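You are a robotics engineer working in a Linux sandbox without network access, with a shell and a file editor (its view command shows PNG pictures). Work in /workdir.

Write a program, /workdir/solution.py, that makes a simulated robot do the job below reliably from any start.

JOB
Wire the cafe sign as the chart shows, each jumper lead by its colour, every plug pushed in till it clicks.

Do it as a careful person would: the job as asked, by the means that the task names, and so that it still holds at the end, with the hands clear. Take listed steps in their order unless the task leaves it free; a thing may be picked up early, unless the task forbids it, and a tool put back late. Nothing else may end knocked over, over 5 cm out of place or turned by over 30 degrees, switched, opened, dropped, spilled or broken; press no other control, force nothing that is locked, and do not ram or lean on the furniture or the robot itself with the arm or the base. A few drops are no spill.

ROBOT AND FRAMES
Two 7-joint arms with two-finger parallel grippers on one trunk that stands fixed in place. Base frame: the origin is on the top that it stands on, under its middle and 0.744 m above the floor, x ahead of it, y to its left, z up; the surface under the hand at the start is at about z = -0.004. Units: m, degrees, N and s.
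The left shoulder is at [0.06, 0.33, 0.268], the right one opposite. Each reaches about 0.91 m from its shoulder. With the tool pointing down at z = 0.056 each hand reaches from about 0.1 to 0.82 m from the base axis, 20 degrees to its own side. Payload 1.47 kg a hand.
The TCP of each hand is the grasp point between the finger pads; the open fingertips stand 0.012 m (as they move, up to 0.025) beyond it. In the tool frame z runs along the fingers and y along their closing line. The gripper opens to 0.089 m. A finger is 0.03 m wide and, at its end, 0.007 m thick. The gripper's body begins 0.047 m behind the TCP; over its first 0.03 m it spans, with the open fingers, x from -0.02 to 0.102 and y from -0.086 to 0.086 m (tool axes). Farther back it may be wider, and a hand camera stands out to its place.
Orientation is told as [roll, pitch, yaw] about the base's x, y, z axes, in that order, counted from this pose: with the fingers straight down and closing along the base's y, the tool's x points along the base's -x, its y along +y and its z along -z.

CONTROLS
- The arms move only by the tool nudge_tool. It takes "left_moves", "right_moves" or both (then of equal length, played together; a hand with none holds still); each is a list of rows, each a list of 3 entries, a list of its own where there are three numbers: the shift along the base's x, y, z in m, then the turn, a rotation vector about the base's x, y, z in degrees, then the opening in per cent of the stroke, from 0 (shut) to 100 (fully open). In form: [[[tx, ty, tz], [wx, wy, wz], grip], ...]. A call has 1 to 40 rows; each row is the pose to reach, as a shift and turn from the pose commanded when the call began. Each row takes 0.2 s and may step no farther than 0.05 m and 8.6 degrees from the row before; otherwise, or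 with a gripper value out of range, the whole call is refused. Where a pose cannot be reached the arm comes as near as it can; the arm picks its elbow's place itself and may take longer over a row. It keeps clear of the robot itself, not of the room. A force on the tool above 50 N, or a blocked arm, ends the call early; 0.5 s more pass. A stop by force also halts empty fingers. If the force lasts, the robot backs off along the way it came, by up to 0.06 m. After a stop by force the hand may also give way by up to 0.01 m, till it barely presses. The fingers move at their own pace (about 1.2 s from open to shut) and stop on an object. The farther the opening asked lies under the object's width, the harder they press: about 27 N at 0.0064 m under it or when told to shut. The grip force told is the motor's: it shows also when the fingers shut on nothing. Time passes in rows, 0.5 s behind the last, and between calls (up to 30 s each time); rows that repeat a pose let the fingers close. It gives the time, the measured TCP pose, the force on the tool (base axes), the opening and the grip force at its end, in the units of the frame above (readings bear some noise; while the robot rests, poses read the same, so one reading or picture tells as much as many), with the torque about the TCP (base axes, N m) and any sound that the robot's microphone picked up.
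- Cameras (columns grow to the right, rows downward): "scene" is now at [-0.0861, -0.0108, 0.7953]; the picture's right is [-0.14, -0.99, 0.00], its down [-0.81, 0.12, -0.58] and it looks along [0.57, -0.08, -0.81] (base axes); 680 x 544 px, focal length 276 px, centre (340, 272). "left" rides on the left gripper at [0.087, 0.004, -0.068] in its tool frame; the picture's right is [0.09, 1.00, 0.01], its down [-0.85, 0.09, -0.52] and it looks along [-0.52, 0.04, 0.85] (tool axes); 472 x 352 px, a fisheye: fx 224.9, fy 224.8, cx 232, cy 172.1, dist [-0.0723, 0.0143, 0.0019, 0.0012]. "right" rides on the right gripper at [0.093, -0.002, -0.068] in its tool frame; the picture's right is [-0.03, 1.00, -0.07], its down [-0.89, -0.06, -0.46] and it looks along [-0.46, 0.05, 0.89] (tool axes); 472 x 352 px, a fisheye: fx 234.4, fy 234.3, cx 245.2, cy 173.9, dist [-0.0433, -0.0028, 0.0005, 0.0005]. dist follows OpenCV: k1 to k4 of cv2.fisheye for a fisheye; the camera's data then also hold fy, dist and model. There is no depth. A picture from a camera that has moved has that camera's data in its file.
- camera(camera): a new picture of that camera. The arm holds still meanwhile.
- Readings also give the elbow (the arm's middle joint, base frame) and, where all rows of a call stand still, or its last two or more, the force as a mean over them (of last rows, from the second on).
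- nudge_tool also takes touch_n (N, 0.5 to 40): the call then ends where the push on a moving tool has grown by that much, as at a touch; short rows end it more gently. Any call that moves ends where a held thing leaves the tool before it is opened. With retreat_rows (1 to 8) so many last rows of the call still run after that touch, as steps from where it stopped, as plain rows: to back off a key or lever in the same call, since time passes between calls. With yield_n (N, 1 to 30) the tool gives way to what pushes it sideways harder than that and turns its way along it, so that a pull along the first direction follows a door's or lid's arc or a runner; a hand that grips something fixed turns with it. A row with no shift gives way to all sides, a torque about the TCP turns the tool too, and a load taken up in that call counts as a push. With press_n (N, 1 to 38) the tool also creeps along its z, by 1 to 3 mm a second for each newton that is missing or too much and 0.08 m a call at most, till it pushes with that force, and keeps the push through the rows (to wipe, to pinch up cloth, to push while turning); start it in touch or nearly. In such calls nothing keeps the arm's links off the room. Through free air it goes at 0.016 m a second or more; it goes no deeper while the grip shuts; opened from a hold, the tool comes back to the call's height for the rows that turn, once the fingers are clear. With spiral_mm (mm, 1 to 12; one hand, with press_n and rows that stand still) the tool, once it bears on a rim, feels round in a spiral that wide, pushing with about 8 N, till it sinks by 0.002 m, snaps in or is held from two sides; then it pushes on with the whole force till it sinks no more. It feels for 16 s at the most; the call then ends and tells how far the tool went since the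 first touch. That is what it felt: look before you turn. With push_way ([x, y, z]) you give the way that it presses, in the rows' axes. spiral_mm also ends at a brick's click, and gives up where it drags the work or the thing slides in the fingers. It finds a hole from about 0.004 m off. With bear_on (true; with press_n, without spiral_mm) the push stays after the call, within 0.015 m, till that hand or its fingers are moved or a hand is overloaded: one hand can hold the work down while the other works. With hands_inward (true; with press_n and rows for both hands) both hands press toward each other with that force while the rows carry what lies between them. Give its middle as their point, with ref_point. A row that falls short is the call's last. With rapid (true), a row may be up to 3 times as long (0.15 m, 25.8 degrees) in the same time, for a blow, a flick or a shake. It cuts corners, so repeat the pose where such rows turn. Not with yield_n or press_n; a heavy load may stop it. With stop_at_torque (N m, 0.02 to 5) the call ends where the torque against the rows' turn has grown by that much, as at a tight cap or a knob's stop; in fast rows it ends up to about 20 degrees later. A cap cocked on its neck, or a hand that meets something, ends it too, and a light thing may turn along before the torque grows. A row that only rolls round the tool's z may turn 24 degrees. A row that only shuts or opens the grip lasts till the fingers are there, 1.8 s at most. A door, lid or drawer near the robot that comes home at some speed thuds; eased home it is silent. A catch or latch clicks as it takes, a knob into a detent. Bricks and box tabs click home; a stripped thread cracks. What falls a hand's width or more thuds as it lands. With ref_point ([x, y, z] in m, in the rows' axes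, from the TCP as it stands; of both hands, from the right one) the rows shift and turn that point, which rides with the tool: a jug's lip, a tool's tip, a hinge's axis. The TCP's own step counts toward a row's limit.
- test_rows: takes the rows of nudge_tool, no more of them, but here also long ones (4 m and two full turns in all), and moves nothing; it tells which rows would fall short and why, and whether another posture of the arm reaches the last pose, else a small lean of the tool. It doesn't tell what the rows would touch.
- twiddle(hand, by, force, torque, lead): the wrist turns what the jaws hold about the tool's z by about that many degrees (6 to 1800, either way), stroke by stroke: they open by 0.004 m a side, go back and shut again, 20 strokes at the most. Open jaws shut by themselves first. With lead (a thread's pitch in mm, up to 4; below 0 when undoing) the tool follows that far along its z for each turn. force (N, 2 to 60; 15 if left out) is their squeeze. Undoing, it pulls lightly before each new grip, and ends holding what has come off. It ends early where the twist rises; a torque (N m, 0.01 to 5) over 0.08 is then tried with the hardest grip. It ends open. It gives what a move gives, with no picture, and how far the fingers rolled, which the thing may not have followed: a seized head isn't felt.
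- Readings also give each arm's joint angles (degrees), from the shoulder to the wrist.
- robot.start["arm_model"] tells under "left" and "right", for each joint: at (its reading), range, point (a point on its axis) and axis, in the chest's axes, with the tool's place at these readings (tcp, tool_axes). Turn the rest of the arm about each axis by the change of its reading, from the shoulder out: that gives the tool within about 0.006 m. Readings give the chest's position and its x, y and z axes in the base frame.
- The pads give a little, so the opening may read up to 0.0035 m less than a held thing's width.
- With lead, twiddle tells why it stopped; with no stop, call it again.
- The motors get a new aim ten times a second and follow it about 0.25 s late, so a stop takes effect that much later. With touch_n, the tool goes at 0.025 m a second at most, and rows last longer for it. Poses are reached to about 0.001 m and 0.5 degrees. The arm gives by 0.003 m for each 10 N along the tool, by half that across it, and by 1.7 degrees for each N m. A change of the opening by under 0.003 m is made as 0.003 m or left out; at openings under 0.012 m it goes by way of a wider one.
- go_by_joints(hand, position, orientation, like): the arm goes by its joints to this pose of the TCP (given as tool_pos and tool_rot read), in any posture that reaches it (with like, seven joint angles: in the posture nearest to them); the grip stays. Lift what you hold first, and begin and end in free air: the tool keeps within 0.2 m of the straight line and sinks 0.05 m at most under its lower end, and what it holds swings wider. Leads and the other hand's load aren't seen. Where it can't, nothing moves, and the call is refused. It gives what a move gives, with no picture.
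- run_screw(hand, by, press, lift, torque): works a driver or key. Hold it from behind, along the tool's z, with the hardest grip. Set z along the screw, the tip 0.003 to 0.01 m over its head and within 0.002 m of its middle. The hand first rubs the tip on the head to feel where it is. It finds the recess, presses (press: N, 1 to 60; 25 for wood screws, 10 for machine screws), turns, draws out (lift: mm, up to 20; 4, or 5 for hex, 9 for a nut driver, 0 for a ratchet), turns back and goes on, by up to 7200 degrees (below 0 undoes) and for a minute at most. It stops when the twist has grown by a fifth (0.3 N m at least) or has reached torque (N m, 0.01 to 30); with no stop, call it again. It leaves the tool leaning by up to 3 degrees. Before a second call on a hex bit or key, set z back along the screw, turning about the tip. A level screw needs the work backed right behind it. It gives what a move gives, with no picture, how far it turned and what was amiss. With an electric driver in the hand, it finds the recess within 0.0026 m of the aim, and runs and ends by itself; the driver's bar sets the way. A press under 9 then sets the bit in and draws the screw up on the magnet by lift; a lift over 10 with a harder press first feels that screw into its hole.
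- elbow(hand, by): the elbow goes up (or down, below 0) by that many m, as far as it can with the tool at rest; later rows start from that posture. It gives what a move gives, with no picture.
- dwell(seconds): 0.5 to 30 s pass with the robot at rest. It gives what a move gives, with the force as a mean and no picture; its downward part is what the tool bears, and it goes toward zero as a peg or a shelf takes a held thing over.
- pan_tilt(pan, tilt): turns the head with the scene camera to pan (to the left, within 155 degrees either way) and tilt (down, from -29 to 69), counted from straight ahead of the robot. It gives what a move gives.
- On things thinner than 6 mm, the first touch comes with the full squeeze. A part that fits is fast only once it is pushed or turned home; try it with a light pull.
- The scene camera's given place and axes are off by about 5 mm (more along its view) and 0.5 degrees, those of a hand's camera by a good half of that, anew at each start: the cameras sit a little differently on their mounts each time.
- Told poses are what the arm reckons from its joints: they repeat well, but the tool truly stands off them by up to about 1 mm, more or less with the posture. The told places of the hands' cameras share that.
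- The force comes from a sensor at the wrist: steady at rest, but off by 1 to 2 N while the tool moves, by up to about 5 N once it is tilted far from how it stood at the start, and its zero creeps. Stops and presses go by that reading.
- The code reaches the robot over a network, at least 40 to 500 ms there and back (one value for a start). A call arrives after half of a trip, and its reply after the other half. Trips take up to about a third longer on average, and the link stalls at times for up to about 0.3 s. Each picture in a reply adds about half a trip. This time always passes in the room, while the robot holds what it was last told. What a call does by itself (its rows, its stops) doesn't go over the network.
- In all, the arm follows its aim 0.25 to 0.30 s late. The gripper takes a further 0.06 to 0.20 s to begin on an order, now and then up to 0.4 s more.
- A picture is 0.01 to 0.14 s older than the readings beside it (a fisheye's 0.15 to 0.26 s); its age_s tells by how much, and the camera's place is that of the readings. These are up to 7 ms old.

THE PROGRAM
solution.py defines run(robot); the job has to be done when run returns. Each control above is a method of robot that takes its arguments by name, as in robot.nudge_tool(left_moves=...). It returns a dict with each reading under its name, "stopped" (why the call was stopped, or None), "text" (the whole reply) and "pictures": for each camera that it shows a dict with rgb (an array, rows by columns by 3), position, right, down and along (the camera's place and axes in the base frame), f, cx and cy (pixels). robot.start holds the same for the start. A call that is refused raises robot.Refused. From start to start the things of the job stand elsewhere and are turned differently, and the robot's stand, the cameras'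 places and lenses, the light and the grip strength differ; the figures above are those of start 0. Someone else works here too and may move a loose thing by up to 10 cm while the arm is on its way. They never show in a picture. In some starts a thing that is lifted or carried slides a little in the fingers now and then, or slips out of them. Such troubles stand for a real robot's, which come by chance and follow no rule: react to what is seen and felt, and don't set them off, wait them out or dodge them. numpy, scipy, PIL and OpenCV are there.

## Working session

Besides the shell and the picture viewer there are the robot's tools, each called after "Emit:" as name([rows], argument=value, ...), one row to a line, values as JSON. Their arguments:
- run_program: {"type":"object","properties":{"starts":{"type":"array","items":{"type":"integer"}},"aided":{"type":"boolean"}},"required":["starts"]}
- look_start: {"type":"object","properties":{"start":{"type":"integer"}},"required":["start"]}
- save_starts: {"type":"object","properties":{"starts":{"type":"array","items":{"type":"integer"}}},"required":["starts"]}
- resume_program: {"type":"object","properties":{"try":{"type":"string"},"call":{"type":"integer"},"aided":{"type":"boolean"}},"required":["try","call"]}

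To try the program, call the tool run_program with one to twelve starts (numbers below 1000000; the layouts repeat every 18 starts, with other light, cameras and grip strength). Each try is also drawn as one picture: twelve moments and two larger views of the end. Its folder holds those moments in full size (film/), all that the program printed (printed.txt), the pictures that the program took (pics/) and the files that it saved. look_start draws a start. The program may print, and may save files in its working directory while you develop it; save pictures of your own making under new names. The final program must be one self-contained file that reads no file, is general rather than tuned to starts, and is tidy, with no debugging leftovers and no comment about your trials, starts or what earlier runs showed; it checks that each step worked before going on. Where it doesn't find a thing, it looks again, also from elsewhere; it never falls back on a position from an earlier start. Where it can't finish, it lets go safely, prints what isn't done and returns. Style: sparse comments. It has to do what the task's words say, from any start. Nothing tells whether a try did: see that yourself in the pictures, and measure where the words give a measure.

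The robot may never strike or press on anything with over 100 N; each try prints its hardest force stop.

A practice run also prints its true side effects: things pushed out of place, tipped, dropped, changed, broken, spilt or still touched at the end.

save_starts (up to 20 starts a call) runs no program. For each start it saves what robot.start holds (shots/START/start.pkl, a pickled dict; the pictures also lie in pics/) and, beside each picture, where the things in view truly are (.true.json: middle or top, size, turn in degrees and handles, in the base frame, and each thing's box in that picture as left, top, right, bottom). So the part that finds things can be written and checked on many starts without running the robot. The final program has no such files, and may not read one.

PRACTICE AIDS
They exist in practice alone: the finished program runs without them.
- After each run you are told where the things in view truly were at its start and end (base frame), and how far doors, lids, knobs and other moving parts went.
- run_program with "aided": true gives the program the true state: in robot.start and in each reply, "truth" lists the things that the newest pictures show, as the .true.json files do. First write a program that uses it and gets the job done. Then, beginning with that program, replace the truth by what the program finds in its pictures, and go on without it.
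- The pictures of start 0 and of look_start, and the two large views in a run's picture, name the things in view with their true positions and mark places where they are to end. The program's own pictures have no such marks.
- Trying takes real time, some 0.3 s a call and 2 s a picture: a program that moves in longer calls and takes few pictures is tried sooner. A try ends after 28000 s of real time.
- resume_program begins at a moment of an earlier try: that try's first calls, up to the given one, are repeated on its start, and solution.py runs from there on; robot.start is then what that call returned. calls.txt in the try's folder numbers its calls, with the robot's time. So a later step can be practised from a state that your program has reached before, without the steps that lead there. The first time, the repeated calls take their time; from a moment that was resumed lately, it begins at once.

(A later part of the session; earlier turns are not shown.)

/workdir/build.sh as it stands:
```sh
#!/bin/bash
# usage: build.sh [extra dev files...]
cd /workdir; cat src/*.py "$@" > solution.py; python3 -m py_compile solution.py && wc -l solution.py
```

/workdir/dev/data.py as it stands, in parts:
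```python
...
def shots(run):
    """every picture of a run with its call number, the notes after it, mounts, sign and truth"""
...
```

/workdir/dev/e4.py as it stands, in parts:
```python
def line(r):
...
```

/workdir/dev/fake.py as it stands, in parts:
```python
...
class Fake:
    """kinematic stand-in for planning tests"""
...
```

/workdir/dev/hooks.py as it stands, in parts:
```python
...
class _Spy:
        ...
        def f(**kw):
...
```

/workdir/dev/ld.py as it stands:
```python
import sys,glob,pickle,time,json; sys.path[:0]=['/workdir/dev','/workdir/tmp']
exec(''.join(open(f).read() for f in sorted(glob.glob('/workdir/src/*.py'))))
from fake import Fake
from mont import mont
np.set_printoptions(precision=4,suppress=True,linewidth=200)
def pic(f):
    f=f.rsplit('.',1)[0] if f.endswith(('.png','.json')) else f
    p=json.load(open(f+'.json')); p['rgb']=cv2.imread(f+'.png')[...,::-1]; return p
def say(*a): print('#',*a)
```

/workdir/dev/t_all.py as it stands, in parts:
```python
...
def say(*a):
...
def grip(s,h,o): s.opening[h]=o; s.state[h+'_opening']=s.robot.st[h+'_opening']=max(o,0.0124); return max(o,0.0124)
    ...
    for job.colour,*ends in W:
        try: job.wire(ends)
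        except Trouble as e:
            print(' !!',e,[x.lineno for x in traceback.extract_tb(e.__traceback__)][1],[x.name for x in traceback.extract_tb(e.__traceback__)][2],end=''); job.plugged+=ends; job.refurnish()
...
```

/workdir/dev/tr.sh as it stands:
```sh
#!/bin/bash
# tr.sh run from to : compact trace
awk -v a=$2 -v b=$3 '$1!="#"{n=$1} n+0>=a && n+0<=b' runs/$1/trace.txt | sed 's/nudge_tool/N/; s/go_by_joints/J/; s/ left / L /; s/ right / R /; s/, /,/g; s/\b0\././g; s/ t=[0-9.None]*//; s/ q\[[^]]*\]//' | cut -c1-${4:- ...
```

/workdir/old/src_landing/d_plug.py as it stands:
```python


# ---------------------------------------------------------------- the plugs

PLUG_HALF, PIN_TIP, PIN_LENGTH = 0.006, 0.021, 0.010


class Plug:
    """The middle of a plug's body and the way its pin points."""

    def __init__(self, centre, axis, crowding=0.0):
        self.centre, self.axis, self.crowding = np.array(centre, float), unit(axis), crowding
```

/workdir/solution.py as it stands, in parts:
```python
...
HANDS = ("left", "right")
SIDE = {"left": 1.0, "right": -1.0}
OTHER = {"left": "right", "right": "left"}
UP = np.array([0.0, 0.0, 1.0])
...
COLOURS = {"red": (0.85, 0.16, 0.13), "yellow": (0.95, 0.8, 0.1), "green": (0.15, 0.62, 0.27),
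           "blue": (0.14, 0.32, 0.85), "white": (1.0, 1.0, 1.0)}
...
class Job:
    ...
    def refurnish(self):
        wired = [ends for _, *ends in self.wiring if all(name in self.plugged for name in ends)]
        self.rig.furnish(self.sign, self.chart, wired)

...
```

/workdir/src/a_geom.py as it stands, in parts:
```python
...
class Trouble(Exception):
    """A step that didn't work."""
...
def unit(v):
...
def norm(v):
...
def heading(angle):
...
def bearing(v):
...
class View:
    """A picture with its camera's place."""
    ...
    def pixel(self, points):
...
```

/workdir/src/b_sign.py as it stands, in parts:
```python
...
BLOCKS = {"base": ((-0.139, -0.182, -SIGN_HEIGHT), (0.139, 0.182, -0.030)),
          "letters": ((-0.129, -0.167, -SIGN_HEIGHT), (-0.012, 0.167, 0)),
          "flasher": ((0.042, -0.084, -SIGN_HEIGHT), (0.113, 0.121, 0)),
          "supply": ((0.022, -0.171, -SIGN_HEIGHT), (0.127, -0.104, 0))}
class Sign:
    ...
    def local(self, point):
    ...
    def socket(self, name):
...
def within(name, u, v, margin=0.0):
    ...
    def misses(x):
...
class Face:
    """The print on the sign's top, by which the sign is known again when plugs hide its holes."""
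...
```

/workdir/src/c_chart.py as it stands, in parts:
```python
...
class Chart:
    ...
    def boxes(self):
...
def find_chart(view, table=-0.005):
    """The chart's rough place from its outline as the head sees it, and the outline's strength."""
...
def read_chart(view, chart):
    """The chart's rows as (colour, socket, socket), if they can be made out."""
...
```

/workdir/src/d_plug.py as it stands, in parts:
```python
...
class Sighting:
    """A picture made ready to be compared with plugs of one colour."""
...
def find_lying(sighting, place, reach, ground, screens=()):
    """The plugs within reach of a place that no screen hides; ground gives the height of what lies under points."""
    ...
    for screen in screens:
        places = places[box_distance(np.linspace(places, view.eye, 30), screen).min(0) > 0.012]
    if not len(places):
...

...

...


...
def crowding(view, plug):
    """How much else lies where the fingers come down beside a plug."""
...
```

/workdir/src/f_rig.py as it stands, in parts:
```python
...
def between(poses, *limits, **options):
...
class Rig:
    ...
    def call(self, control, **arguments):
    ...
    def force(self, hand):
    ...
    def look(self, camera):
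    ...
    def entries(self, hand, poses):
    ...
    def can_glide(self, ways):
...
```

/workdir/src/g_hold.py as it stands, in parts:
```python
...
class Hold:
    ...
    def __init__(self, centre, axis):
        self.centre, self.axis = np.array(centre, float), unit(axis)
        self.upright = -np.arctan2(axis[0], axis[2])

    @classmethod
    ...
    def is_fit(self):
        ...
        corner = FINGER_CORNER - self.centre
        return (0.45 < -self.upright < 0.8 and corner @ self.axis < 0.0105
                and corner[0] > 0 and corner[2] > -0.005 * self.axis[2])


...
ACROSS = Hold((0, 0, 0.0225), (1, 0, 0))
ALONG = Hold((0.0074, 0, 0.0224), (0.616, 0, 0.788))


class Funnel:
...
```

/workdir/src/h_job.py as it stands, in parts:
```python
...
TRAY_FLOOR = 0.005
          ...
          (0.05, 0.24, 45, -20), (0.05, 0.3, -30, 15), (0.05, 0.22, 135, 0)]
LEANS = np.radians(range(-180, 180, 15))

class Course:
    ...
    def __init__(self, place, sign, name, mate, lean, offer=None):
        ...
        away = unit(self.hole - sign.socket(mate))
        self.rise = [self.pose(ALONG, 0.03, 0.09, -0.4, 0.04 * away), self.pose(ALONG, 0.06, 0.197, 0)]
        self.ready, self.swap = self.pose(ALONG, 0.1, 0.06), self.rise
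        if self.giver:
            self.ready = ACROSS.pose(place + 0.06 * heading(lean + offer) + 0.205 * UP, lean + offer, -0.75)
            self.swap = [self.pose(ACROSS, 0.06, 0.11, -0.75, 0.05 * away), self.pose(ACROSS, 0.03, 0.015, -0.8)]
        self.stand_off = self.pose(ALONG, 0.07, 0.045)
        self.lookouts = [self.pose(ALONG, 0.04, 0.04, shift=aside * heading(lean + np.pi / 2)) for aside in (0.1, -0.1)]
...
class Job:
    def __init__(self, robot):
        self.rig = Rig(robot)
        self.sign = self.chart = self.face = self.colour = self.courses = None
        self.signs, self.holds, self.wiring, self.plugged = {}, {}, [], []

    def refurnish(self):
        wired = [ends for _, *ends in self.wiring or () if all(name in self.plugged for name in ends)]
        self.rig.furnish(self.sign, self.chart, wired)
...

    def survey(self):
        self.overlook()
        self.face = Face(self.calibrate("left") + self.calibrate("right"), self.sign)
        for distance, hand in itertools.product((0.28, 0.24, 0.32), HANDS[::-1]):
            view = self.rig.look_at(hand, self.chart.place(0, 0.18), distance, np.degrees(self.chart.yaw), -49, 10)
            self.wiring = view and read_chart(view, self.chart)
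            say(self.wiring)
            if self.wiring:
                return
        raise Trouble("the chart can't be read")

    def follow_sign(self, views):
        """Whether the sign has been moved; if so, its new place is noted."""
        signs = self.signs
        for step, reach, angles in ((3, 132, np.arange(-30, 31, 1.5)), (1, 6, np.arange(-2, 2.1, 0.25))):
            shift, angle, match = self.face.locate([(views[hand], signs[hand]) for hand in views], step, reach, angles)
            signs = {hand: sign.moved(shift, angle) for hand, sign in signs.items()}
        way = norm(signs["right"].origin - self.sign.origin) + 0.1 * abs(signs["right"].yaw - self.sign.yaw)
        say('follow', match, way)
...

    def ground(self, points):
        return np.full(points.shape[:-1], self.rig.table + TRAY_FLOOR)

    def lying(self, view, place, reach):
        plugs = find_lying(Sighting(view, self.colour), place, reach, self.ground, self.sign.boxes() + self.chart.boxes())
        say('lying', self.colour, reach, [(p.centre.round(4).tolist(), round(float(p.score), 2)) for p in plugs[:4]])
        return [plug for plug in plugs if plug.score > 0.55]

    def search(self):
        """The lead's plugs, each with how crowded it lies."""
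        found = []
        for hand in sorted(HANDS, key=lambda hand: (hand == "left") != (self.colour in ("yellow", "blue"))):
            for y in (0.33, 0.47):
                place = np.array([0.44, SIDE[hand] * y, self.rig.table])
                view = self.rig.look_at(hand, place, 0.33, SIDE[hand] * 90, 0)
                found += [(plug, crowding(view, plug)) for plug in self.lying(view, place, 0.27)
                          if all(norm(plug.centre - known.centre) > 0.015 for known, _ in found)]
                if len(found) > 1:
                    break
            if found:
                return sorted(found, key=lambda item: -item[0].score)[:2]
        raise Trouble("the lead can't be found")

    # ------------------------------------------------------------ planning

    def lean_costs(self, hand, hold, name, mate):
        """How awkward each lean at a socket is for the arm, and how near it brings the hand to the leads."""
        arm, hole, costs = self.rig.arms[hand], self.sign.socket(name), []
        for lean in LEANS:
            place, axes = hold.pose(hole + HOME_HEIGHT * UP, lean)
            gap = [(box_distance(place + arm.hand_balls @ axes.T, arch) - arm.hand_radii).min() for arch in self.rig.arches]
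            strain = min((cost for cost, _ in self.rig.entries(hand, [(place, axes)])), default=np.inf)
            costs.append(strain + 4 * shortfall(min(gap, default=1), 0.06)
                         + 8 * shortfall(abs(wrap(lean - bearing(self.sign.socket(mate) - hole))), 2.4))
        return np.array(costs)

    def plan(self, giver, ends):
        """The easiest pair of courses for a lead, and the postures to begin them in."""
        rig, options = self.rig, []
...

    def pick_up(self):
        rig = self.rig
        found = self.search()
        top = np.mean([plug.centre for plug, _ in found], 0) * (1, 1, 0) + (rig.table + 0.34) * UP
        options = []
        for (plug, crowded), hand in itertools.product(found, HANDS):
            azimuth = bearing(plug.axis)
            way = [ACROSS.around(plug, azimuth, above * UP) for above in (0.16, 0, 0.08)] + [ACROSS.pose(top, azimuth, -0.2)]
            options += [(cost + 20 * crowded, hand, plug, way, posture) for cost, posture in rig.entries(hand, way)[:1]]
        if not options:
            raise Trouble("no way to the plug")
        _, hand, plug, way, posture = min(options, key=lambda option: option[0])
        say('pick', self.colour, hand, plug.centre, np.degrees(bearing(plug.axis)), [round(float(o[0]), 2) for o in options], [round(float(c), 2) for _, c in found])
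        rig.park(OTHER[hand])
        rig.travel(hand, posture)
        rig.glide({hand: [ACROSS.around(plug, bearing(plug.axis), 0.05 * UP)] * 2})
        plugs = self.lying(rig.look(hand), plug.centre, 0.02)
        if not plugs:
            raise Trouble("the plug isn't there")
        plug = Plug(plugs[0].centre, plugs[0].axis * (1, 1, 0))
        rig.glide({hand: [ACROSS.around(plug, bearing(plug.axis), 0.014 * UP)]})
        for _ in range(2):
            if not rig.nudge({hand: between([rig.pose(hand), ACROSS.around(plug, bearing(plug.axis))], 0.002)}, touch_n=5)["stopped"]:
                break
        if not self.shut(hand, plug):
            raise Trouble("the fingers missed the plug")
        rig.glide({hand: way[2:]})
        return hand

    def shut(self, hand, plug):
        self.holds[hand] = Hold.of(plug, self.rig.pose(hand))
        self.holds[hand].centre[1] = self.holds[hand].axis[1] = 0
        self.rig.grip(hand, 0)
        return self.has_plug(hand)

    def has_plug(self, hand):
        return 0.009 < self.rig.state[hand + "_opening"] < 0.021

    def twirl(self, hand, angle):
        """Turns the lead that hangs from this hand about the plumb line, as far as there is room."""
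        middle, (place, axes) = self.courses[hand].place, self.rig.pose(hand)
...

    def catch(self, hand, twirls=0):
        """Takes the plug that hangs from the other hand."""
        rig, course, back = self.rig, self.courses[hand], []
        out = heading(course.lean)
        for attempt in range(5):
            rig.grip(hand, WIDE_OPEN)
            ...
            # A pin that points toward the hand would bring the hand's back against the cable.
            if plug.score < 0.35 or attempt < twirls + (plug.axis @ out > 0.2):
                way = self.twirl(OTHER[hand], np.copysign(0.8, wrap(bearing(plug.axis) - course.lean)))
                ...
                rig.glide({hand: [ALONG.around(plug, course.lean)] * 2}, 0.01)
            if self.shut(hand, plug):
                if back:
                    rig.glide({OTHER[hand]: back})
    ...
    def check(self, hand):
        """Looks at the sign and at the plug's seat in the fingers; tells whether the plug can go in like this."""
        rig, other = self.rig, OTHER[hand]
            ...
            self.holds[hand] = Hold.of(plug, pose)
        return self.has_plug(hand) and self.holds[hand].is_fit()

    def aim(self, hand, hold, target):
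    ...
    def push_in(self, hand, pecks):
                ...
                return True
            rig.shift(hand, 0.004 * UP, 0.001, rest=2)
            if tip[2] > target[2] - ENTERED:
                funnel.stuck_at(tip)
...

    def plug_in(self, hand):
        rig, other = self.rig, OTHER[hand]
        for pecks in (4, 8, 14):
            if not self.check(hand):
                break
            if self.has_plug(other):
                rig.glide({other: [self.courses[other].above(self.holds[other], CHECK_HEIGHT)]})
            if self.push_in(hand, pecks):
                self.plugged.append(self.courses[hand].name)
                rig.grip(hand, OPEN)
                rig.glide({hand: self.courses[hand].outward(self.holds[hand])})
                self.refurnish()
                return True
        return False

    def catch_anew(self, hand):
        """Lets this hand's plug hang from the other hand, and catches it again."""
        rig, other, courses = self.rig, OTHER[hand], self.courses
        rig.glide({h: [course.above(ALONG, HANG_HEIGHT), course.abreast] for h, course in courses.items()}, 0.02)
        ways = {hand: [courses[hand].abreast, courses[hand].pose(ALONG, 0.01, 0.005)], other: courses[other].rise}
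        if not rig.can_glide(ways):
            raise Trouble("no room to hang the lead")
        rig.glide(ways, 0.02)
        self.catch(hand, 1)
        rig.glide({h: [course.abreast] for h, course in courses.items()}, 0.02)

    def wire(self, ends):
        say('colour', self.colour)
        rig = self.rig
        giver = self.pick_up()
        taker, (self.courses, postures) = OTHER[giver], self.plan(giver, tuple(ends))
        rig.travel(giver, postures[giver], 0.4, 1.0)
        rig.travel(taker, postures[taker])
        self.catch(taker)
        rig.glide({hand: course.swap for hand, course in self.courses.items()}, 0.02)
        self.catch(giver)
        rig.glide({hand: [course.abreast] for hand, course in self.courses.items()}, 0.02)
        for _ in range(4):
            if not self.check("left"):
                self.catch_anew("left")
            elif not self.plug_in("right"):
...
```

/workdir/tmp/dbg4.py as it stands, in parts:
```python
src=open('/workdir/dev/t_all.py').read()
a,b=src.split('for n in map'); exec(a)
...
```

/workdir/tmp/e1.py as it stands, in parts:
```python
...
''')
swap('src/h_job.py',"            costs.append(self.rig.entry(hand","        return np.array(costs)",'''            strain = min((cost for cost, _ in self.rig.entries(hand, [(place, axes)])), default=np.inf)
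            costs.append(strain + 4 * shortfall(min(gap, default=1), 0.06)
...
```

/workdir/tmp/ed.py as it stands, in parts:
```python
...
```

```bash
cd /workdir && grep -h -o "'heard': [^}]*" runs/01[5-9]*/trace.txt runs/01[5-9]*/*/trace.txt 2>/dev/null | sort | uniq -c; grep -h -o "'stopped': [^}]*" runs/*/trace.txt 2>/dev/null | sed 's/[0-9.]\+/N/g' | sort | uniq -c; ls runs | tail -8; cat dev/fake.py
```

```text
     31 'heard': 'snap'
      2 'stopped': "stopped in row N (left hand): the force on the tool changed by as much as was asked; the commanded pose now lies on the row's line, as far along as the tool got", 'stopped in row N (left hand)': "the force on the tool changed by as much as was asked; the commanded pose now lies on the row's line, as far along as the tool got"
      8 'stopped': "stopped in row N (right hand): the force on the tool changed by as much as was asked; the commanded pose now lies on the row's line, as far along as the tool got", 'stopped in row N (right hand)': "the force on the tool changed by as much as was asked; the commanded pose now lies on the row's line, as far along as the tool got"
      2 'stopped': 'stopped (right hand): the arm was blocked (upper arm on something outside); the commanded pose is now the measured one', 'the right upper arm leant on something, up to N N': '', 'hardest press of base, trunk or arm so far': 'N N', 'stops so far': N, 'stopped (right hand)': 'the arm was blocked (upper arm on something outside); the commanded pose is now the measured one'
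      1 'stopped': 'stopped in row N (left hand): the held thing left the tool; the commanded pose is now the measured one', 'stopped in row N (left hand)': 'the held thing left the tool; the commanded pose is now the measured one'
018_start0
018_start13
018_start15
018_start6
019_start0
019_start13
019_start15
019_start6
import pickle, numpy as np
class Fake:
    """kinematic stand-in for planning tests"""
    class Refused(Exception): pass
    def __init__(s, G, n):
        s.G = G; s.start = pickle.load(open(f'/workdir/shots/{n}/start.pkl', 'rb')); s.st = dict(s.start)
        s.arms = {h: G['Arm'](h, s.start) for h in ('left', 'right')}; s.calls = 0
    def setq(s, h, q):
        (p,), (R,) = s.arms[h].pose(q)
        s.st[h+'_tool_pos'] = p.tolist(); s.st[h+'_tool_rot'] = s.G['Rotation'].from_matrix(R @ s.G['TOOL_DOWN']).as_euler('xyz', degrees=True).tolist(); s.st[h+'_joint angles'] = np.degrees(q).tolist()
    def go_by_joints(s, hand, position, orientation, like):
        s.calls += 1; s.setq(hand, np.radians(like)); return dict(s.st)
    def nudge_tool(s, **kw):
        s.calls += 1
        for h in ('left', 'right'):
            if h+'_moves' in kw:
                p, R = s.G['told_pose'](s.st, h)
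                poses = [(p+r[0], s.G['turn'](np.radians(r[1])) @ R) for r in kw[h+'_moves']]
                s.setq(h, s.arms[h].follow(np.radians(s.st[h+'_joint angles'])[None], poses)[-1, 0])
        return dict(s.st)
    def dwell(s, **kw): return dict(s.st)
    def camera(s, **kw): return dict(s.st)
```

```bash
cd /workdir && f=$(grep -l "held thing left" runs/*/trace.txt); echo $f; n=$(grep "held thing left" $f | head -1 | cut -d' ' -f1); r=$(basename $(dirname $f)); dev/tr.sh $r $((n-5)) $((n+1)) 250
```

```text
runs/014_start11/trace.txt
229 N L  [.3975,.0245,.1025] [-.2,27.1,-128.8] F[.1,-.5,.2] op .0268 g0.0 | [.403,.031,.049]y141t65 [.444,-.148,.051]y135t1
230 camera L 
231 N L  [.3976,.0235,.0909] [-.2,27.0,-129.3] F[.0,-.5,.4] op .0268 g0.1 | [.403,.031,.049]y141t65 [.444,-.148,.051]y135t1
232 N L  [.3973,.0246,.0911] [.2,27.3,-129.1] F[-.1,.0,.0] op .0268 g0.0 | [.403,.031,.049]y141t65 [.444,-.148,.051]y135t1
233 N L {'touch_n': 4} [.3975,.024,.0775] [.1,26.6,-128.7] F[.1,-.2,.1] op .0268 g0.0 | [.405,.031,.048]y144t76 [.444,-.148,.051]y135t1
234 N L  [.3973,.0243,.0773] [.1,26.6,-128.7] F[-.1,-.4,.4] op .0 g22.3 | [.4,.044,.047]y166t81 [.444,-.148,.051]y135t1 {'stopped': 'stopped in row 2 (left hand): the held thing left the tool; the commanded pose is now the measured one','stopped in r
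# Traceback (most recent call last):
```

```bash
cd /workdir && cp -r src old/src_c4 && cat > tmp/e3.py <<'E'
import sys; sys.path.insert(0,'tmp')
from ed import *
J='src/h_job.py'
sub(J,'''LEANS = np''','''SPOTS = [(hand, y) for y in (0.1, 0.33, 0.47) for hand in HANDS]
LEANS = np''')
swap(J,"        self.rise = [self.pose(ALONG, 0.03","        self.stand_off =",'''        self.rise = [self.pose(ALONG, 0.03, 0.09, -0.4, 0.04 * away), self.pose(ALONG, 0.06, 0.197, 0)]
        self.ready, self.swap = self.pose(ALONG, 0.1, 0.06), self.rise
        if self.giver:
            self.ready = ACROSS.pose(place + 0.06 * heading(lean + offer) + 0.205 * UP, lean + offer, -0.75)
            self.swap = [self.pose(ACROSS, 0.06, 0.11, -0.75, 0.05 * away), self.pose(ACROSS, 0.03, 0.015, -0.8)]
''')
swap(J,"        self.sign = self.chart = self.face","    def refurnish",'''        self.sign = self.chart = self.face = self.colour = None
        self.signs, self.views, self.holds, self.courses = {}, {}, {}, {}
        self.wiring, self.plugged, self.misses = [], [], []

''')
swap(J,"    def survey(self)","    def follow_sign",'''    def survey(self):
        self.overlook()
        views = []
        for hand in HANDS:
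            views += self.calibrate(hand)
            for spot in SPOTS[2:]:
                if spot[0] == hand:
                    self.look_down(spot, 90)
        self.face = Face(views, self.sign)
        for distance, hand in itertools.product((0.28, 0.24, 0.32), HANDS[::-1]):
            view = self.rig.look_at(hand, self.chart.place(0, 0.18), distance, np.degrees(self.chart.yaw), -49, 10)
            self.wiring = view and read_chart(view, self.chart) or []
            say(self.wiring)
            if self.wiring:
                return
        raise Trouble("the chart can't be read")

''')
sub(J,"self.wiring or () if","self.wiring if")
swap(J,"    def ground(self","    # ------------------------------------------------------------ planning",'''    def ground(self, points):
        u, v, _ = np.moveaxis(self.sign.local(points), -1, 0)
        height = self.rig.table + TRAY_FLOOR
        for name, (_, top) in BLOCKS.items():
            height = np.where(within(name, u, v), self.sign.place(top)[2], height)
        return height

    def lying(self, view, place, reach):
        plugs = find_lying(Sighting(view, self.colour), place, reach, self.ground, self.sign.boxes() + self.chart.boxes())
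        say('lying', self.colour, reach, [(p.centre.round(4).tolist(), round(float(p.score), 2)) for p in plugs[:4]])
        return [plug for plug in plugs if plug.score > 0.55 and self.missed(plug) < 2]

    def missed(self, plug):
        return sum(norm(plug.centre - place) < 0.012 for place in self.misses)

    def look_down(self, spot, azimuth):
        hand, y = spot
        place = np.array([0.44, SIDE[hand] * y, self.rig.table])
        view = self.rig.look_at(hand, place, 0.33, SIDE[hand] * azimuth, 0)
        self.views[spot] = view and (view, place)

    def plugs_at(self, spot):
        return self.lying(*self.views[spot], 0.27)[:3] if self.views.get(spot) else []

    def search(self):
        """The lead's plugs, each with how crowded it lies; it is looked for first where it was last seen."""
        found = []
        spots = sorted(SPOTS, key=lambda spot: -sum(plug.score - 0.5 for plug in self.plugs_at(spot)[:2]))
        for looks, (azimuth, spot) in enumerate(itertools.product((90, 0, 150), spots)):
            self.look_down(spot, azimuth)
            found += [(plug, crowding(self.views[spot][0], plug)) for plug in self.plugs_at(spot)
                      if all(norm(plug.centre - known.centre) > 0.015 for known, _ in found)]
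            found.sort(key=lambda item: -item[0].score)
            if found and (found[0][0].score > 0.65 and len(found) + looks > 1 or looks >= len(spots) - 1):
                return found[:2]
        raise Trouble("the lead can't be found")

''')
swap(J,"    def pick_up(self)","    def twirl",'''    def pick_up(self):
        """Lifts the lead by one of its plugs; gives the hand that has it."""
        rig = self.rig
        found = self.search()
        top = np.mean([plug.centre for plug, _ in found], 0) * (1, 1, 0) + (rig.table + 0.34) * UP
        options = []
        for (plug, crowded), hand in itertools.product(found, HANDS):
            azimuth = bearing(plug.axis)
            way = [ACROSS.pose(plug.centre + above * UP, azimuth, 0) for above in (0.16, 0, 0.08)] + [ACROSS.pose(top, azimuth, -0.2)]
            doubt = 20 * crowded + 10 * self.missed(plug) + 20 * max(0.7 - plug.score, 0)
            options += [(cost + doubt, hand, plug, way, posture) for cost, posture in rig.entries(hand, way)[:1]]
        if not options:
            self.misses += [plug.centre for plug, _ in found]
            raise Trouble("no way to the plug")
        _, hand, plug, way, posture = min(options, key=lambda option: option[0])
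        say('pick', self.colour, hand, plug.centre, np.degrees(bearing(plug.axis)), [round(float(o[0]), 2) for o in options], [round(float(c), 2) for _, c in found])
        self.misses.append(plug.centre)
        rig.park(OTHER[hand])
        rig.travel(hand, posture)
        rig.glide({hand: [ACROSS.pose(plug.centre + 0.05 * UP, bearing(plug.axis), 0)] * 2})
        plugs = self.lying(rig.look(hand), plug.centre, 0.02)
        if not plugs:
            raise Trouble("the plug isn't there")
        above, below = (ACROSS.pose(plugs[0].centre + up * UP, bearing(plugs[0].axis), 0) for up in (0.014, -0.011))
        rig.glide({hand: [above]})
        for _ in range(2):
            if norm(rig.pose(hand)[0] - below[0]) > 0.011:
                rig.nudge({hand: between([rig.pose(hand), below], 0.0015)}, touch_n=4)
        say('touch', (rig.pose(hand)[0] - below[0])[2] - 0.011)
        rig.shift(hand, 0.0025 * UP)
        if not self.shut(hand, ACROSS):
            raise Trouble("the fingers missed the plug")
        self.misses.clear()
        rig.glide({hand: way[2:]})
        return hand

    def shut(self, hand, hold):
        self.holds[hand] = hold
        self.rig.grip(hand, 0)
        return self.has_plug(hand)

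    def has_plug(self, hand):
        return 0.009 < self.rig.state[hand + "_opening"] < 0.021

''')
sub(J,'''            if self.shut(hand, plug):
                if back:''','''            hold = Hold.of(plug, rig.pose(hand))
            if self.shut(hand, Hold(hold.centre * (1, 0, 1), hold.axis * (1, 0, 1))):
                if back:''')
sub(J,'''"""Looks at the sign and at the plug's seat in the fingers; tells whether the plug can go in like this."""''','''"""Looks whether the sign has moved, and how the plug sits in the fingers."""''')
sub(J,'''        return self.has_plug(hand) and self.holds[hand].is_fit()
''','''        if not (self.has_plug(hand) and self.holds[hand].is_fit()):
            raise Trouble("the plug sits badly in the fingers")
''')
sub(J,'''            rig.shift(hand, 0.004 * UP, 0.001, rest=2)
''','''            rig.shift(hand, max(above[2] - tip[2], 0.004) * UP, 0.001, rest=2)
''')
swap(J,"    def plug_in(self",None,'''    def plug_in(self, hand):
        rig, other = self.rig, OTHER[hand]
        for pecks in (4, 8, 14):
            self.check(hand)
            if self.has_plug(other):
                rig.glide({other: [self.courses[other].above(self.holds[other], CHECK_HEIGHT)]})
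            if self.push_in(hand, pecks):
                self.plugged.append(self.courses[hand].name)
                rig.grip(hand, OPEN)
                rig.glide({hand: self.courses[hand].outward(self.holds[hand])})
                self.refurnish()
                return
        self.holds[hand].failed = True
        raise Trouble("the plug doesn't click in")

    def hang(self, hand):
        """Lets the lead hang from this hand, with the other one at its lower end."""
        rig, other = self.rig, OTHER[hand]
        upper, lower = self.courses[hand], self.courses[other]
        if max(rig.pose(h)[0][2] for h in HANDS) < upper.place[2] + 0.06:
            rig.glide({h: [course.above(ALONG, HANG_HEIGHT), course.abreast] for h, course in self.courses.items()}, 0.02)
        ways = {hand: [upper.swap[0], upper.ready] if self.holds[hand] is ACROSS else upper.rise, other: lower.swap}
        if not self.has_plug(other):
            ways[other] = [lower.pose(ALONG, 0.1, 0.06), lower.stand_off]
        elif self.holds[other] is not ACROSS:
            ways[other] = [lower.abreast, lower.pose(ALONG, 0.01, 0.005)]
        if rig.pose(hand)[0][2] > ways[hand][0][0][2]:
            ways[hand] = ways[hand][-1:] * 2
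        if upper.giver and not rig.can_glide(ways):
            raise Trouble("no room to hang the lead")
        rig.glide(ways, 0.02)

    def lay_down(self, hand):
        """Sets down what this hand holds, straight below it, and draws the hand back."""
        rig = self.rig
        if self.has_plug(hand):
            tip = self.holds[hand].tip(rig.pose(hand))
            rig.shift(hand, (self.ground(tip) + 0.008 - tip[2]) * UP, 0.015, touch_n=3)
        rig.grip(hand, OPEN)
        place, axes = rig.pose(hand)
        for length in (0.12, 0.08, 0.04):
            way = {hand: [(place + length * unit(UP - axes[:, 2]), axes)]}
            if rig.can_glide(way):
                return rig.glide(way)

    def let_go(self):
        self.courses = {}
        for hand in sorted(HANDS, key=lambda hand: (self.has_plug(hand), self.rig.pose(hand)[0][2])):
            if self.rig.opening[hand] != OPEN or self.rig.pose(hand)[0][2] < self.rig.table + 0.15:
                self.lay_down(hand)
            if self.has_plug(OTHER[hand]):
                self.rig.park(hand)

    def pull_out(self, hand):
        """Takes this hand's plug out of its socket again, while the other hand holds the sign down."""
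        rig, other, courses = self.rig, OTHER[hand], self.courses
        self.lay_down(other)
        rig.grip(hand, OPEN)
        rig.glide({h: course.outward(ALONG)[-1:] * 3 for h, course in courses.items()})
        self.follow_sign({h: rig.look(h) for h in HANDS})
        hole, outward = self.signs[hand].socket(courses[hand].name), courses[hand].outward(ALONG)
        rig.glide({hand: outward[::-1] + [ALONG.pose(hole + HOME_HEIGHT * UP, courses[hand].lean)] * 2}, 0.012)
        rig.grip(other, 0)
        spots = [hole + radius * heading(angle) for radius in (0.035, 0.05, 0.07, 0.09, 0.12) for angle in LEANS]
        spots = [spot for spot in spots if self.ground(spot + 0.008 * np.array([heading(a) for a in LEANS])).min() > hole[2] - 0.005]
        ways = ([CORNER.pose(spot + up * UP, courses[other].lean) for up in (0.1, 0.004)] for spot in spots)
        way = next((way for way in ways if rig.can_glide({other: way})), None)
        if not way:
            raise Trouble("no room to hold the sign down")
        rig.glide({other: way}, 0.015)
        rig.nudge({other: way[-1:] * 12}, press_n=25, push_way=[0, 0, -1], bear_on=True)
        if self.shut(hand, Hold(ALONG.centre, ALONG.axis)):
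            rig.shift(hand, 0.028 * UP, 0.001, rest=2)
        if self.has_plug(hand) and norm(rig.force(hand)) < 12:
            self.plugged.remove(courses[hand].name)
        else:
            rig.grip(hand, OPEN)
        rig.glide({other: [way[0], courses[other].outward(ALONG)[-1]]}, 0.015)
        rig.glide({hand: outward}, 0.015)

    # ------------------------------------------------------------ the whole

    def advance(self, ends):
        """Takes the next step with a lead, from however it is now held, plugged in or lying."""
        rig = self.rig
        holders = [hand for hand in HANDS if self.has_plug(hand)]
        ready = [hand for hand in holders if self.holds[hand].is_fit()]
        seated = [hand for hand, course in self.courses.items() if course.name in self.plugged]
        if len(ready + seated) == 2:
            if not seated:
                self.check(ready[0])
            self.plug_in(ready[-1])
        elif seated:
            self.pull_out(seated[0])
        elif holders and self.courses:
            hand = (ready or holders)[0]
            self.hang(hand)
            self.catch(OTHER[hand])
            if ready:
                rig.glide({h: [course.abreast] for h, course in self.courses.items()}, 0.02)
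        else:
            self.let_go()
            giver = self.pick_up()
            courses, postures = self.plan(giver, ends)
            rig.travel(giver, postures[giver], 0.4, 1.0)
            rig.travel(OTHER[giver], postures[OTHER[giver]])
            self.courses = courses
            self.catch(OTHER[giver])

    def attempt(self, step, *arguments):
        """Whether a step worked."""
        try:
            step(*arguments)
            return True
        except (Trouble, self.rig.robot.Refused) as trouble:
            say('trouble', trouble)
            print(f"{self.colour or 'survey'}: {trouble}")
            self.rig.call("dwell", seconds=1)
            return False

    def wire(self, colour, *ends):
        say('colour', colour)
        self.colour, self.courses, self.misses, mishaps = colour, {}, [], 0
        while mishaps < 15 and not set(ends) <= set(self.plugged):
            if not self.attempt(self.advance, ends):
                mishaps += 1
                if mishaps % 5 == 0 and not set(ends) & set(self.plugged):
                    self.courses = {}

    def work(self):
        if not any(self.attempt(self.survey) for _ in range(3)):
            print("Not done: no lead is plugged in.")
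        for lead in self.wiring:
            self.wire(*lead)
        self.attempt(self.let_go)
        self.attempt(self.rig.park, *HANDS)
        for colour, *ends in self.wiring:
            for name in set(ends) - set(self.plugged):
                print(f"Not done: the {colour} lead isn't in {name}.")


def run(robot):
    Job(robot).work()
''')
sub(J,"def catch(self, hand, twirls=0):","def catch(self, hand):")
sub(J,'''        out = heading(course.lean)
        for attempt in range(5):''','''        out, twirls = heading(course.lean), self.has_plug(hand) and self.holds[hand] is not ACROSS
        for attempt in range(5):''')
sub(J,"attempt < twirls + (plug.axis @ out > 0.2)","attempt < twirls + int(plug.axis @ out > 0.2)")
H='src/g_hold.py'
sub(H,"        self.upright = -np.arctan2(axis[0], axis[2])\n","        self.upright, self.failed = -np.arctan2(axis[0], axis[2]), False\n")
sub(H,"return (0.45 < -self.upright","return (not self.failed and 0.45 < -self.upright")
sub(H,"ALONG = Hold((0.0074, 0, 0.0224), (0.616, 0, 0.788))\n","ALONG = Hold((0.0074, 0, 0.0224), (0.616, 0, 0.788))\nCORNER = Hold(FINGER_CORNER, ALONG.axis)\n")
sub('dev/t_all.py',"""        try: job.wire(ends)
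""","""        try:
            job.courses={}
            while not set(ends)<=set(job.plugged): job.advance(tuple(ends))
""")
E
python3 tmp/e3.py && ./build.sh dev/hooks.py && python3 dev/t_all.py 0 5
```

```text
1624 solution.py
0 0.84 0.36 ++++++ ++++++ + | r FN[90, -75]1 g71 | l F1[90, -180]2 g44 | r F2[75, 165]3 g36 | l F3[75, 150]3 g34 | r F4[60, 150]3 g44 22s
5 0.77 0.37 ++++++ ++++++ + | r FN[90, -60]1 g63 | l F1[75, -150]3 g86 | r F2[75, 150]4 g34 | l F3[60, 135]3 g31 | r F4[45, 135]4 g34 28s
```

```bash
cd /workdir && cat dev/data.py; cat dev/t_lie.py; ls runs/019_start0 runs/019_start0/pics | head -30; grep -h "^# sign" runs/019_start0/trace.txt
```

```text
exec(open('/workdir/dev/ld.py').read()); exec(open('/workdir/dev/truth.py').read())
import re,os
def shots(run):
    """every picture of a run with its call number, the notes after it, mounts, sign and truth"""
    log=pickle.load(open(run+'/log.pkl','rb')); files=[f for f in sorted(glob.glob(run+'/pics/*.png'),key=lambda f:int(os.path.basename(f).split('_')[0])) if '/000_' not in f]
    lines=open(run+'/trace.txt').read().split('\n'); mount={}; signs={}; notes={}; n=0
    for l in lines:
        m=re.match(r'# sign (\w+) (\[.*?\]) (\S+) (\S+) (\[.*?\])',l)
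        if m: mount[m[1]]=np.array(eval(m[5])); signs[m[1]]=Sign(eval(m[2]),float(m[3]),float(m[4]))
        if l.startswith('#'): notes.setdefault(n,[]).append(l[2:])
        elif l[:1].isdigit(): n=int(l.split()[0])
    out=[]; st={}; files=iter(files)
    for n,name,kw,rep in log:
        if isinstance(rep,str): continue
        st={**st,**rep}
        if name=='camera':
            f=next(files); h=kw['camera']
            out.append(dict(n=n,file=f,hand=h,notes=notes.get(n,[]),later=notes.get(n+1,[]),mount=mount.get(h,np.zeros(6)),sign=signs.get(h),state=st,truth=rep.get('truth') or []))
    return out
def view(s): return View(pic(s['file'])).remount(s['mount'])
def tplugs(s,c):
    t=[x for x in s['truth'] if x['name'].startswith(c)]
    return true_plugs(t) if any('lead' in x['name'] for x in t) else []
exec(open('/workdir/dev/t_hang.py').read().split("if __name__")[0])
ims=[]
for run in sys.argv[1:]:
    S=shots(run)
    for k,s in enumerate(S):
        if s['notes'] and s['notes'][0].startswith(('found','overview')):
            g=s['sign'].origin[2]-0.037-PLUG_HALF
            ground=lambda p: np.full(p.shape[:-1],g)
            v=view(s)
            for c in COLOURS:
                T=[p for p in tplugs(s,c) if p.centre[2]<g+0.02 and v.sees(p.centre,12) and abs(p.centre[1])>0.15 and p.centre[1]*SIDE[s['hand']]>0]
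                if len(T)<2 or (run,c) in globals().setdefault('done',set()): continue
                done.add((run,c))
                t0=time.time(); sg=[Sighting(v,c)]
                P=find_lying(sg,np.array([0.44,SIDE[s['hand']]*0.38,0]),0.25,ground)
                o=[]
                for p in P[:4]:
                    t=min(T,key=lambda t:norm(t.centre-p.centre)); d=norm(t.centre-p.centre)
                    o.append(f"{p.score:.2f}"+(f"({1000*d:.1f},{np.degrees(wrap(bearing(p.axis)-bearing(t.axis))):.0f})" if d<0.02 else 'X'))
                print(run[-7:],c,*o,f'{time.time()-t0:.0f}s')
runs/019_start0:
calls.txt
film
film.png
log.pkl
pics
printed.txt
solution.py
trace.txt

runs/019_start0/pics:
000_left.json
000_left.png
000_right.json
000_right.png
000_scene.json
000_scene.png
010_left.json
010_left.png
014_left.json
014_left.png
019_left.json
019_left.png
027_left.json
027_left.png
032_left.json
032_left.png
043_right.json
043_right.png
047_right.json
# sign left [0.5067, -0.0456, 0.0425] 0.0074 0.9949 [0.0006, 0.0028, -0.0033, -0.0002, -0.0027, 0.0004] 0.0002 [10, 9, 10, 9, 9]
# sign right [0.5072, -0.0454, 0.0427] 0.009 0.9932 [0.0001, -0.0013, -0.0033, -0.004, 0.0029, 0.0021] 0.0002 [10, 10, 10, 10, 10]
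```

```bash
cd /workdir && sed -i 's/screen).min(0) > 0.012\]/screen).min(0) > 0.003]/' src/d_plug.py && cat > dev/t_lie.py <<'E'
# every colour against every search picture: scores of true plugs and of false ones
exec(open('/workdir/dev/data.py').read())
def say(*a): pass
for run in sys.argv[1:]:
    S=shots(run); f=Fake(globals(),int(run.split('start')[1])%18); job=Job(f); job.chart,_=find_chart(View(f.start['pictures']['scene']))
    for s in S:
        if s['notes'] and s['notes'][0].startswith('lying') and ' 0.27 ' in s['notes'][0]:
            job.sign=s['sign']; job.refurnish(); v=view(s); print(run[-7:],s['n'],s['hand'][0],end=' '); t0=time.time()
            for c in COLOURS:
                T=[np.array(t['centre']) for t in s['truth'] if t['name']==c+' jumper plug']
                P=find_lying(Sighting(v,c),np.array([0.44,SIDE[s['hand']]*0.33,0]),0.27,job.ground,job.sign.boxes()+job.chart.boxes())
                print('|',c[0],*[f"{100*p.score:.0f}"+('' if any(norm(t-p.centre)<0.015 for t in T) else 'X') for p in P[:4] if p.score>0.42],end=' ')
            print(f'{(time.time()-t0)/5:.1f}s')
E
python3 dev/t_lie.py runs/019_start0 runs/019_start13 runs/018_start15 runs/018_start6
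```

```text
_start0 59 r | r 88 87 74X 55X | y | g 80 | b | w 83 76 73X 72X 1.6s
_start0 193 l | r | y 77 73 49X 48X | g | b 83 82 | w 91X 87X 83X 65X 1.3s
_start0 289 r | r 83 81 57X | y 66 61X 61X 58X | g 80 46X | b | w 86 80 73X 72X 1.5s
_start0 292 r | r 76X 74X 51X 49X | y 80X 75 70X 70X | g 77 77 | b | w 87X 80X 80X 79 1.7s
_start0 553 l | r 61X | y 43X | g | b 84 82 | w 99X 76X 64X 62X 1.3s
_start0 666 r | r 85 84 63X 55X | y 62X 60X 55 | g 55X | b | w 84 78 78X 76X 1.4s
start13 59 r | r 89 87 45X | y | g 81 78 | b | w 94 74X 72X 70X 1.4s
start15 61 r | r 94 58X | y | g 84 | b | w 94 92 77X 76X 1.4s
start15 64 r | r 91 87 60X 59X | y | g 78 75 | b | w 81 80X 78X 76X 1.6s
start15 141 l | r 80X | y 73 71 | g | b 78 78 | w 78X 71X 65X 1.6s
start15 234 r | r 91 86 67X | y 69 63X 59X 57X | g 82 | b | w 94 86 82X 77X 1.4s
start15 237 r | r 85X 67X | y 84X 82 65X | g 80 75 | b | w 84 79X 78X 70X 1.5s
```

```bash
cd /workdir && cat tmp/mont.py; cat > tmp/v1.py <<'E'
exec(open('/workdir/dev/data.py').read())
def say(*a): pass
run='runs/019_start0'; S=shots(run); f=Fake(globals(),0); job=Job(f); job.chart,_=find_chart(View(f.start['pictures']['scene'])); ims=[]
for s in S:
    if s['n'] in (59,193,292,553):
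        job.sign=s['sign']; job.refurnish(); v=view(s); im=cv2.resize(np.uint8(v.rgb[...,::-1]),None,fx=2,fy=2,interpolation=cv2.INTER_CUBIC)
        for c in ('red','yellow','white'):
            P=find_lying(Sighting(v,c),np.array([0.44,SIDE[s['hand']]*0.33,0]),0.27,job.ground,job.sign.boxes()+job.chart.boxes())
            for p in P:
                if p.score>0.55:
                    a,b=(tuple(np.int32(2*v.pixel(x))) for x in (p.centre,p.centre+0.02*p.axis)); cv2.line(im,a,b,(255,0,255),1); cv2.putText(im,f'{c[0]}{100*p.score:.0f}',(a[0]+12,a[1]),0,0.5,(255,255,0),1)
        ims.append(im)
cv2.imwrite('tmp/v.png',np.vstack([np.hstack(ims[:2]),np.hstack(ims[2:])]))
E
python3 tmp/v1.py
```

```text
import sys, cv2, numpy as np
def mont(ims, cols):
    h=max(i.shape[0] for i in ims); w=max(i.shape[1] for i in ims)
    rows=(len(ims)+cols-1)//cols
    o=np.zeros((rows*h,cols*w,3),np.uint8)
    for k,i in enumerate(ims):
        o[k//cols*h:k//cols*h+i.shape[0],k%cols*w:k%cols*w+i.shape[1]]=i
    return o
if __name__=='__main__':
    out,cols,sc=sys.argv[1],int(sys.argv[2]),float(sys.argv[3])
    ims=[]
    for f in sys.argv[4:]:
        i=cv2.imread(f); i=cv2.resize(i,None,fx=sc,fy=sc,interpolation=cv2.INTER_CUBIC if sc>1 else cv2.INTER_AREA)
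        cv2.putText(i,f[-26:],(3,12),0,0.4,(0,255,255),1)
        ims.append(i)
    cv2.imwrite(out,mont(ims,cols))
```

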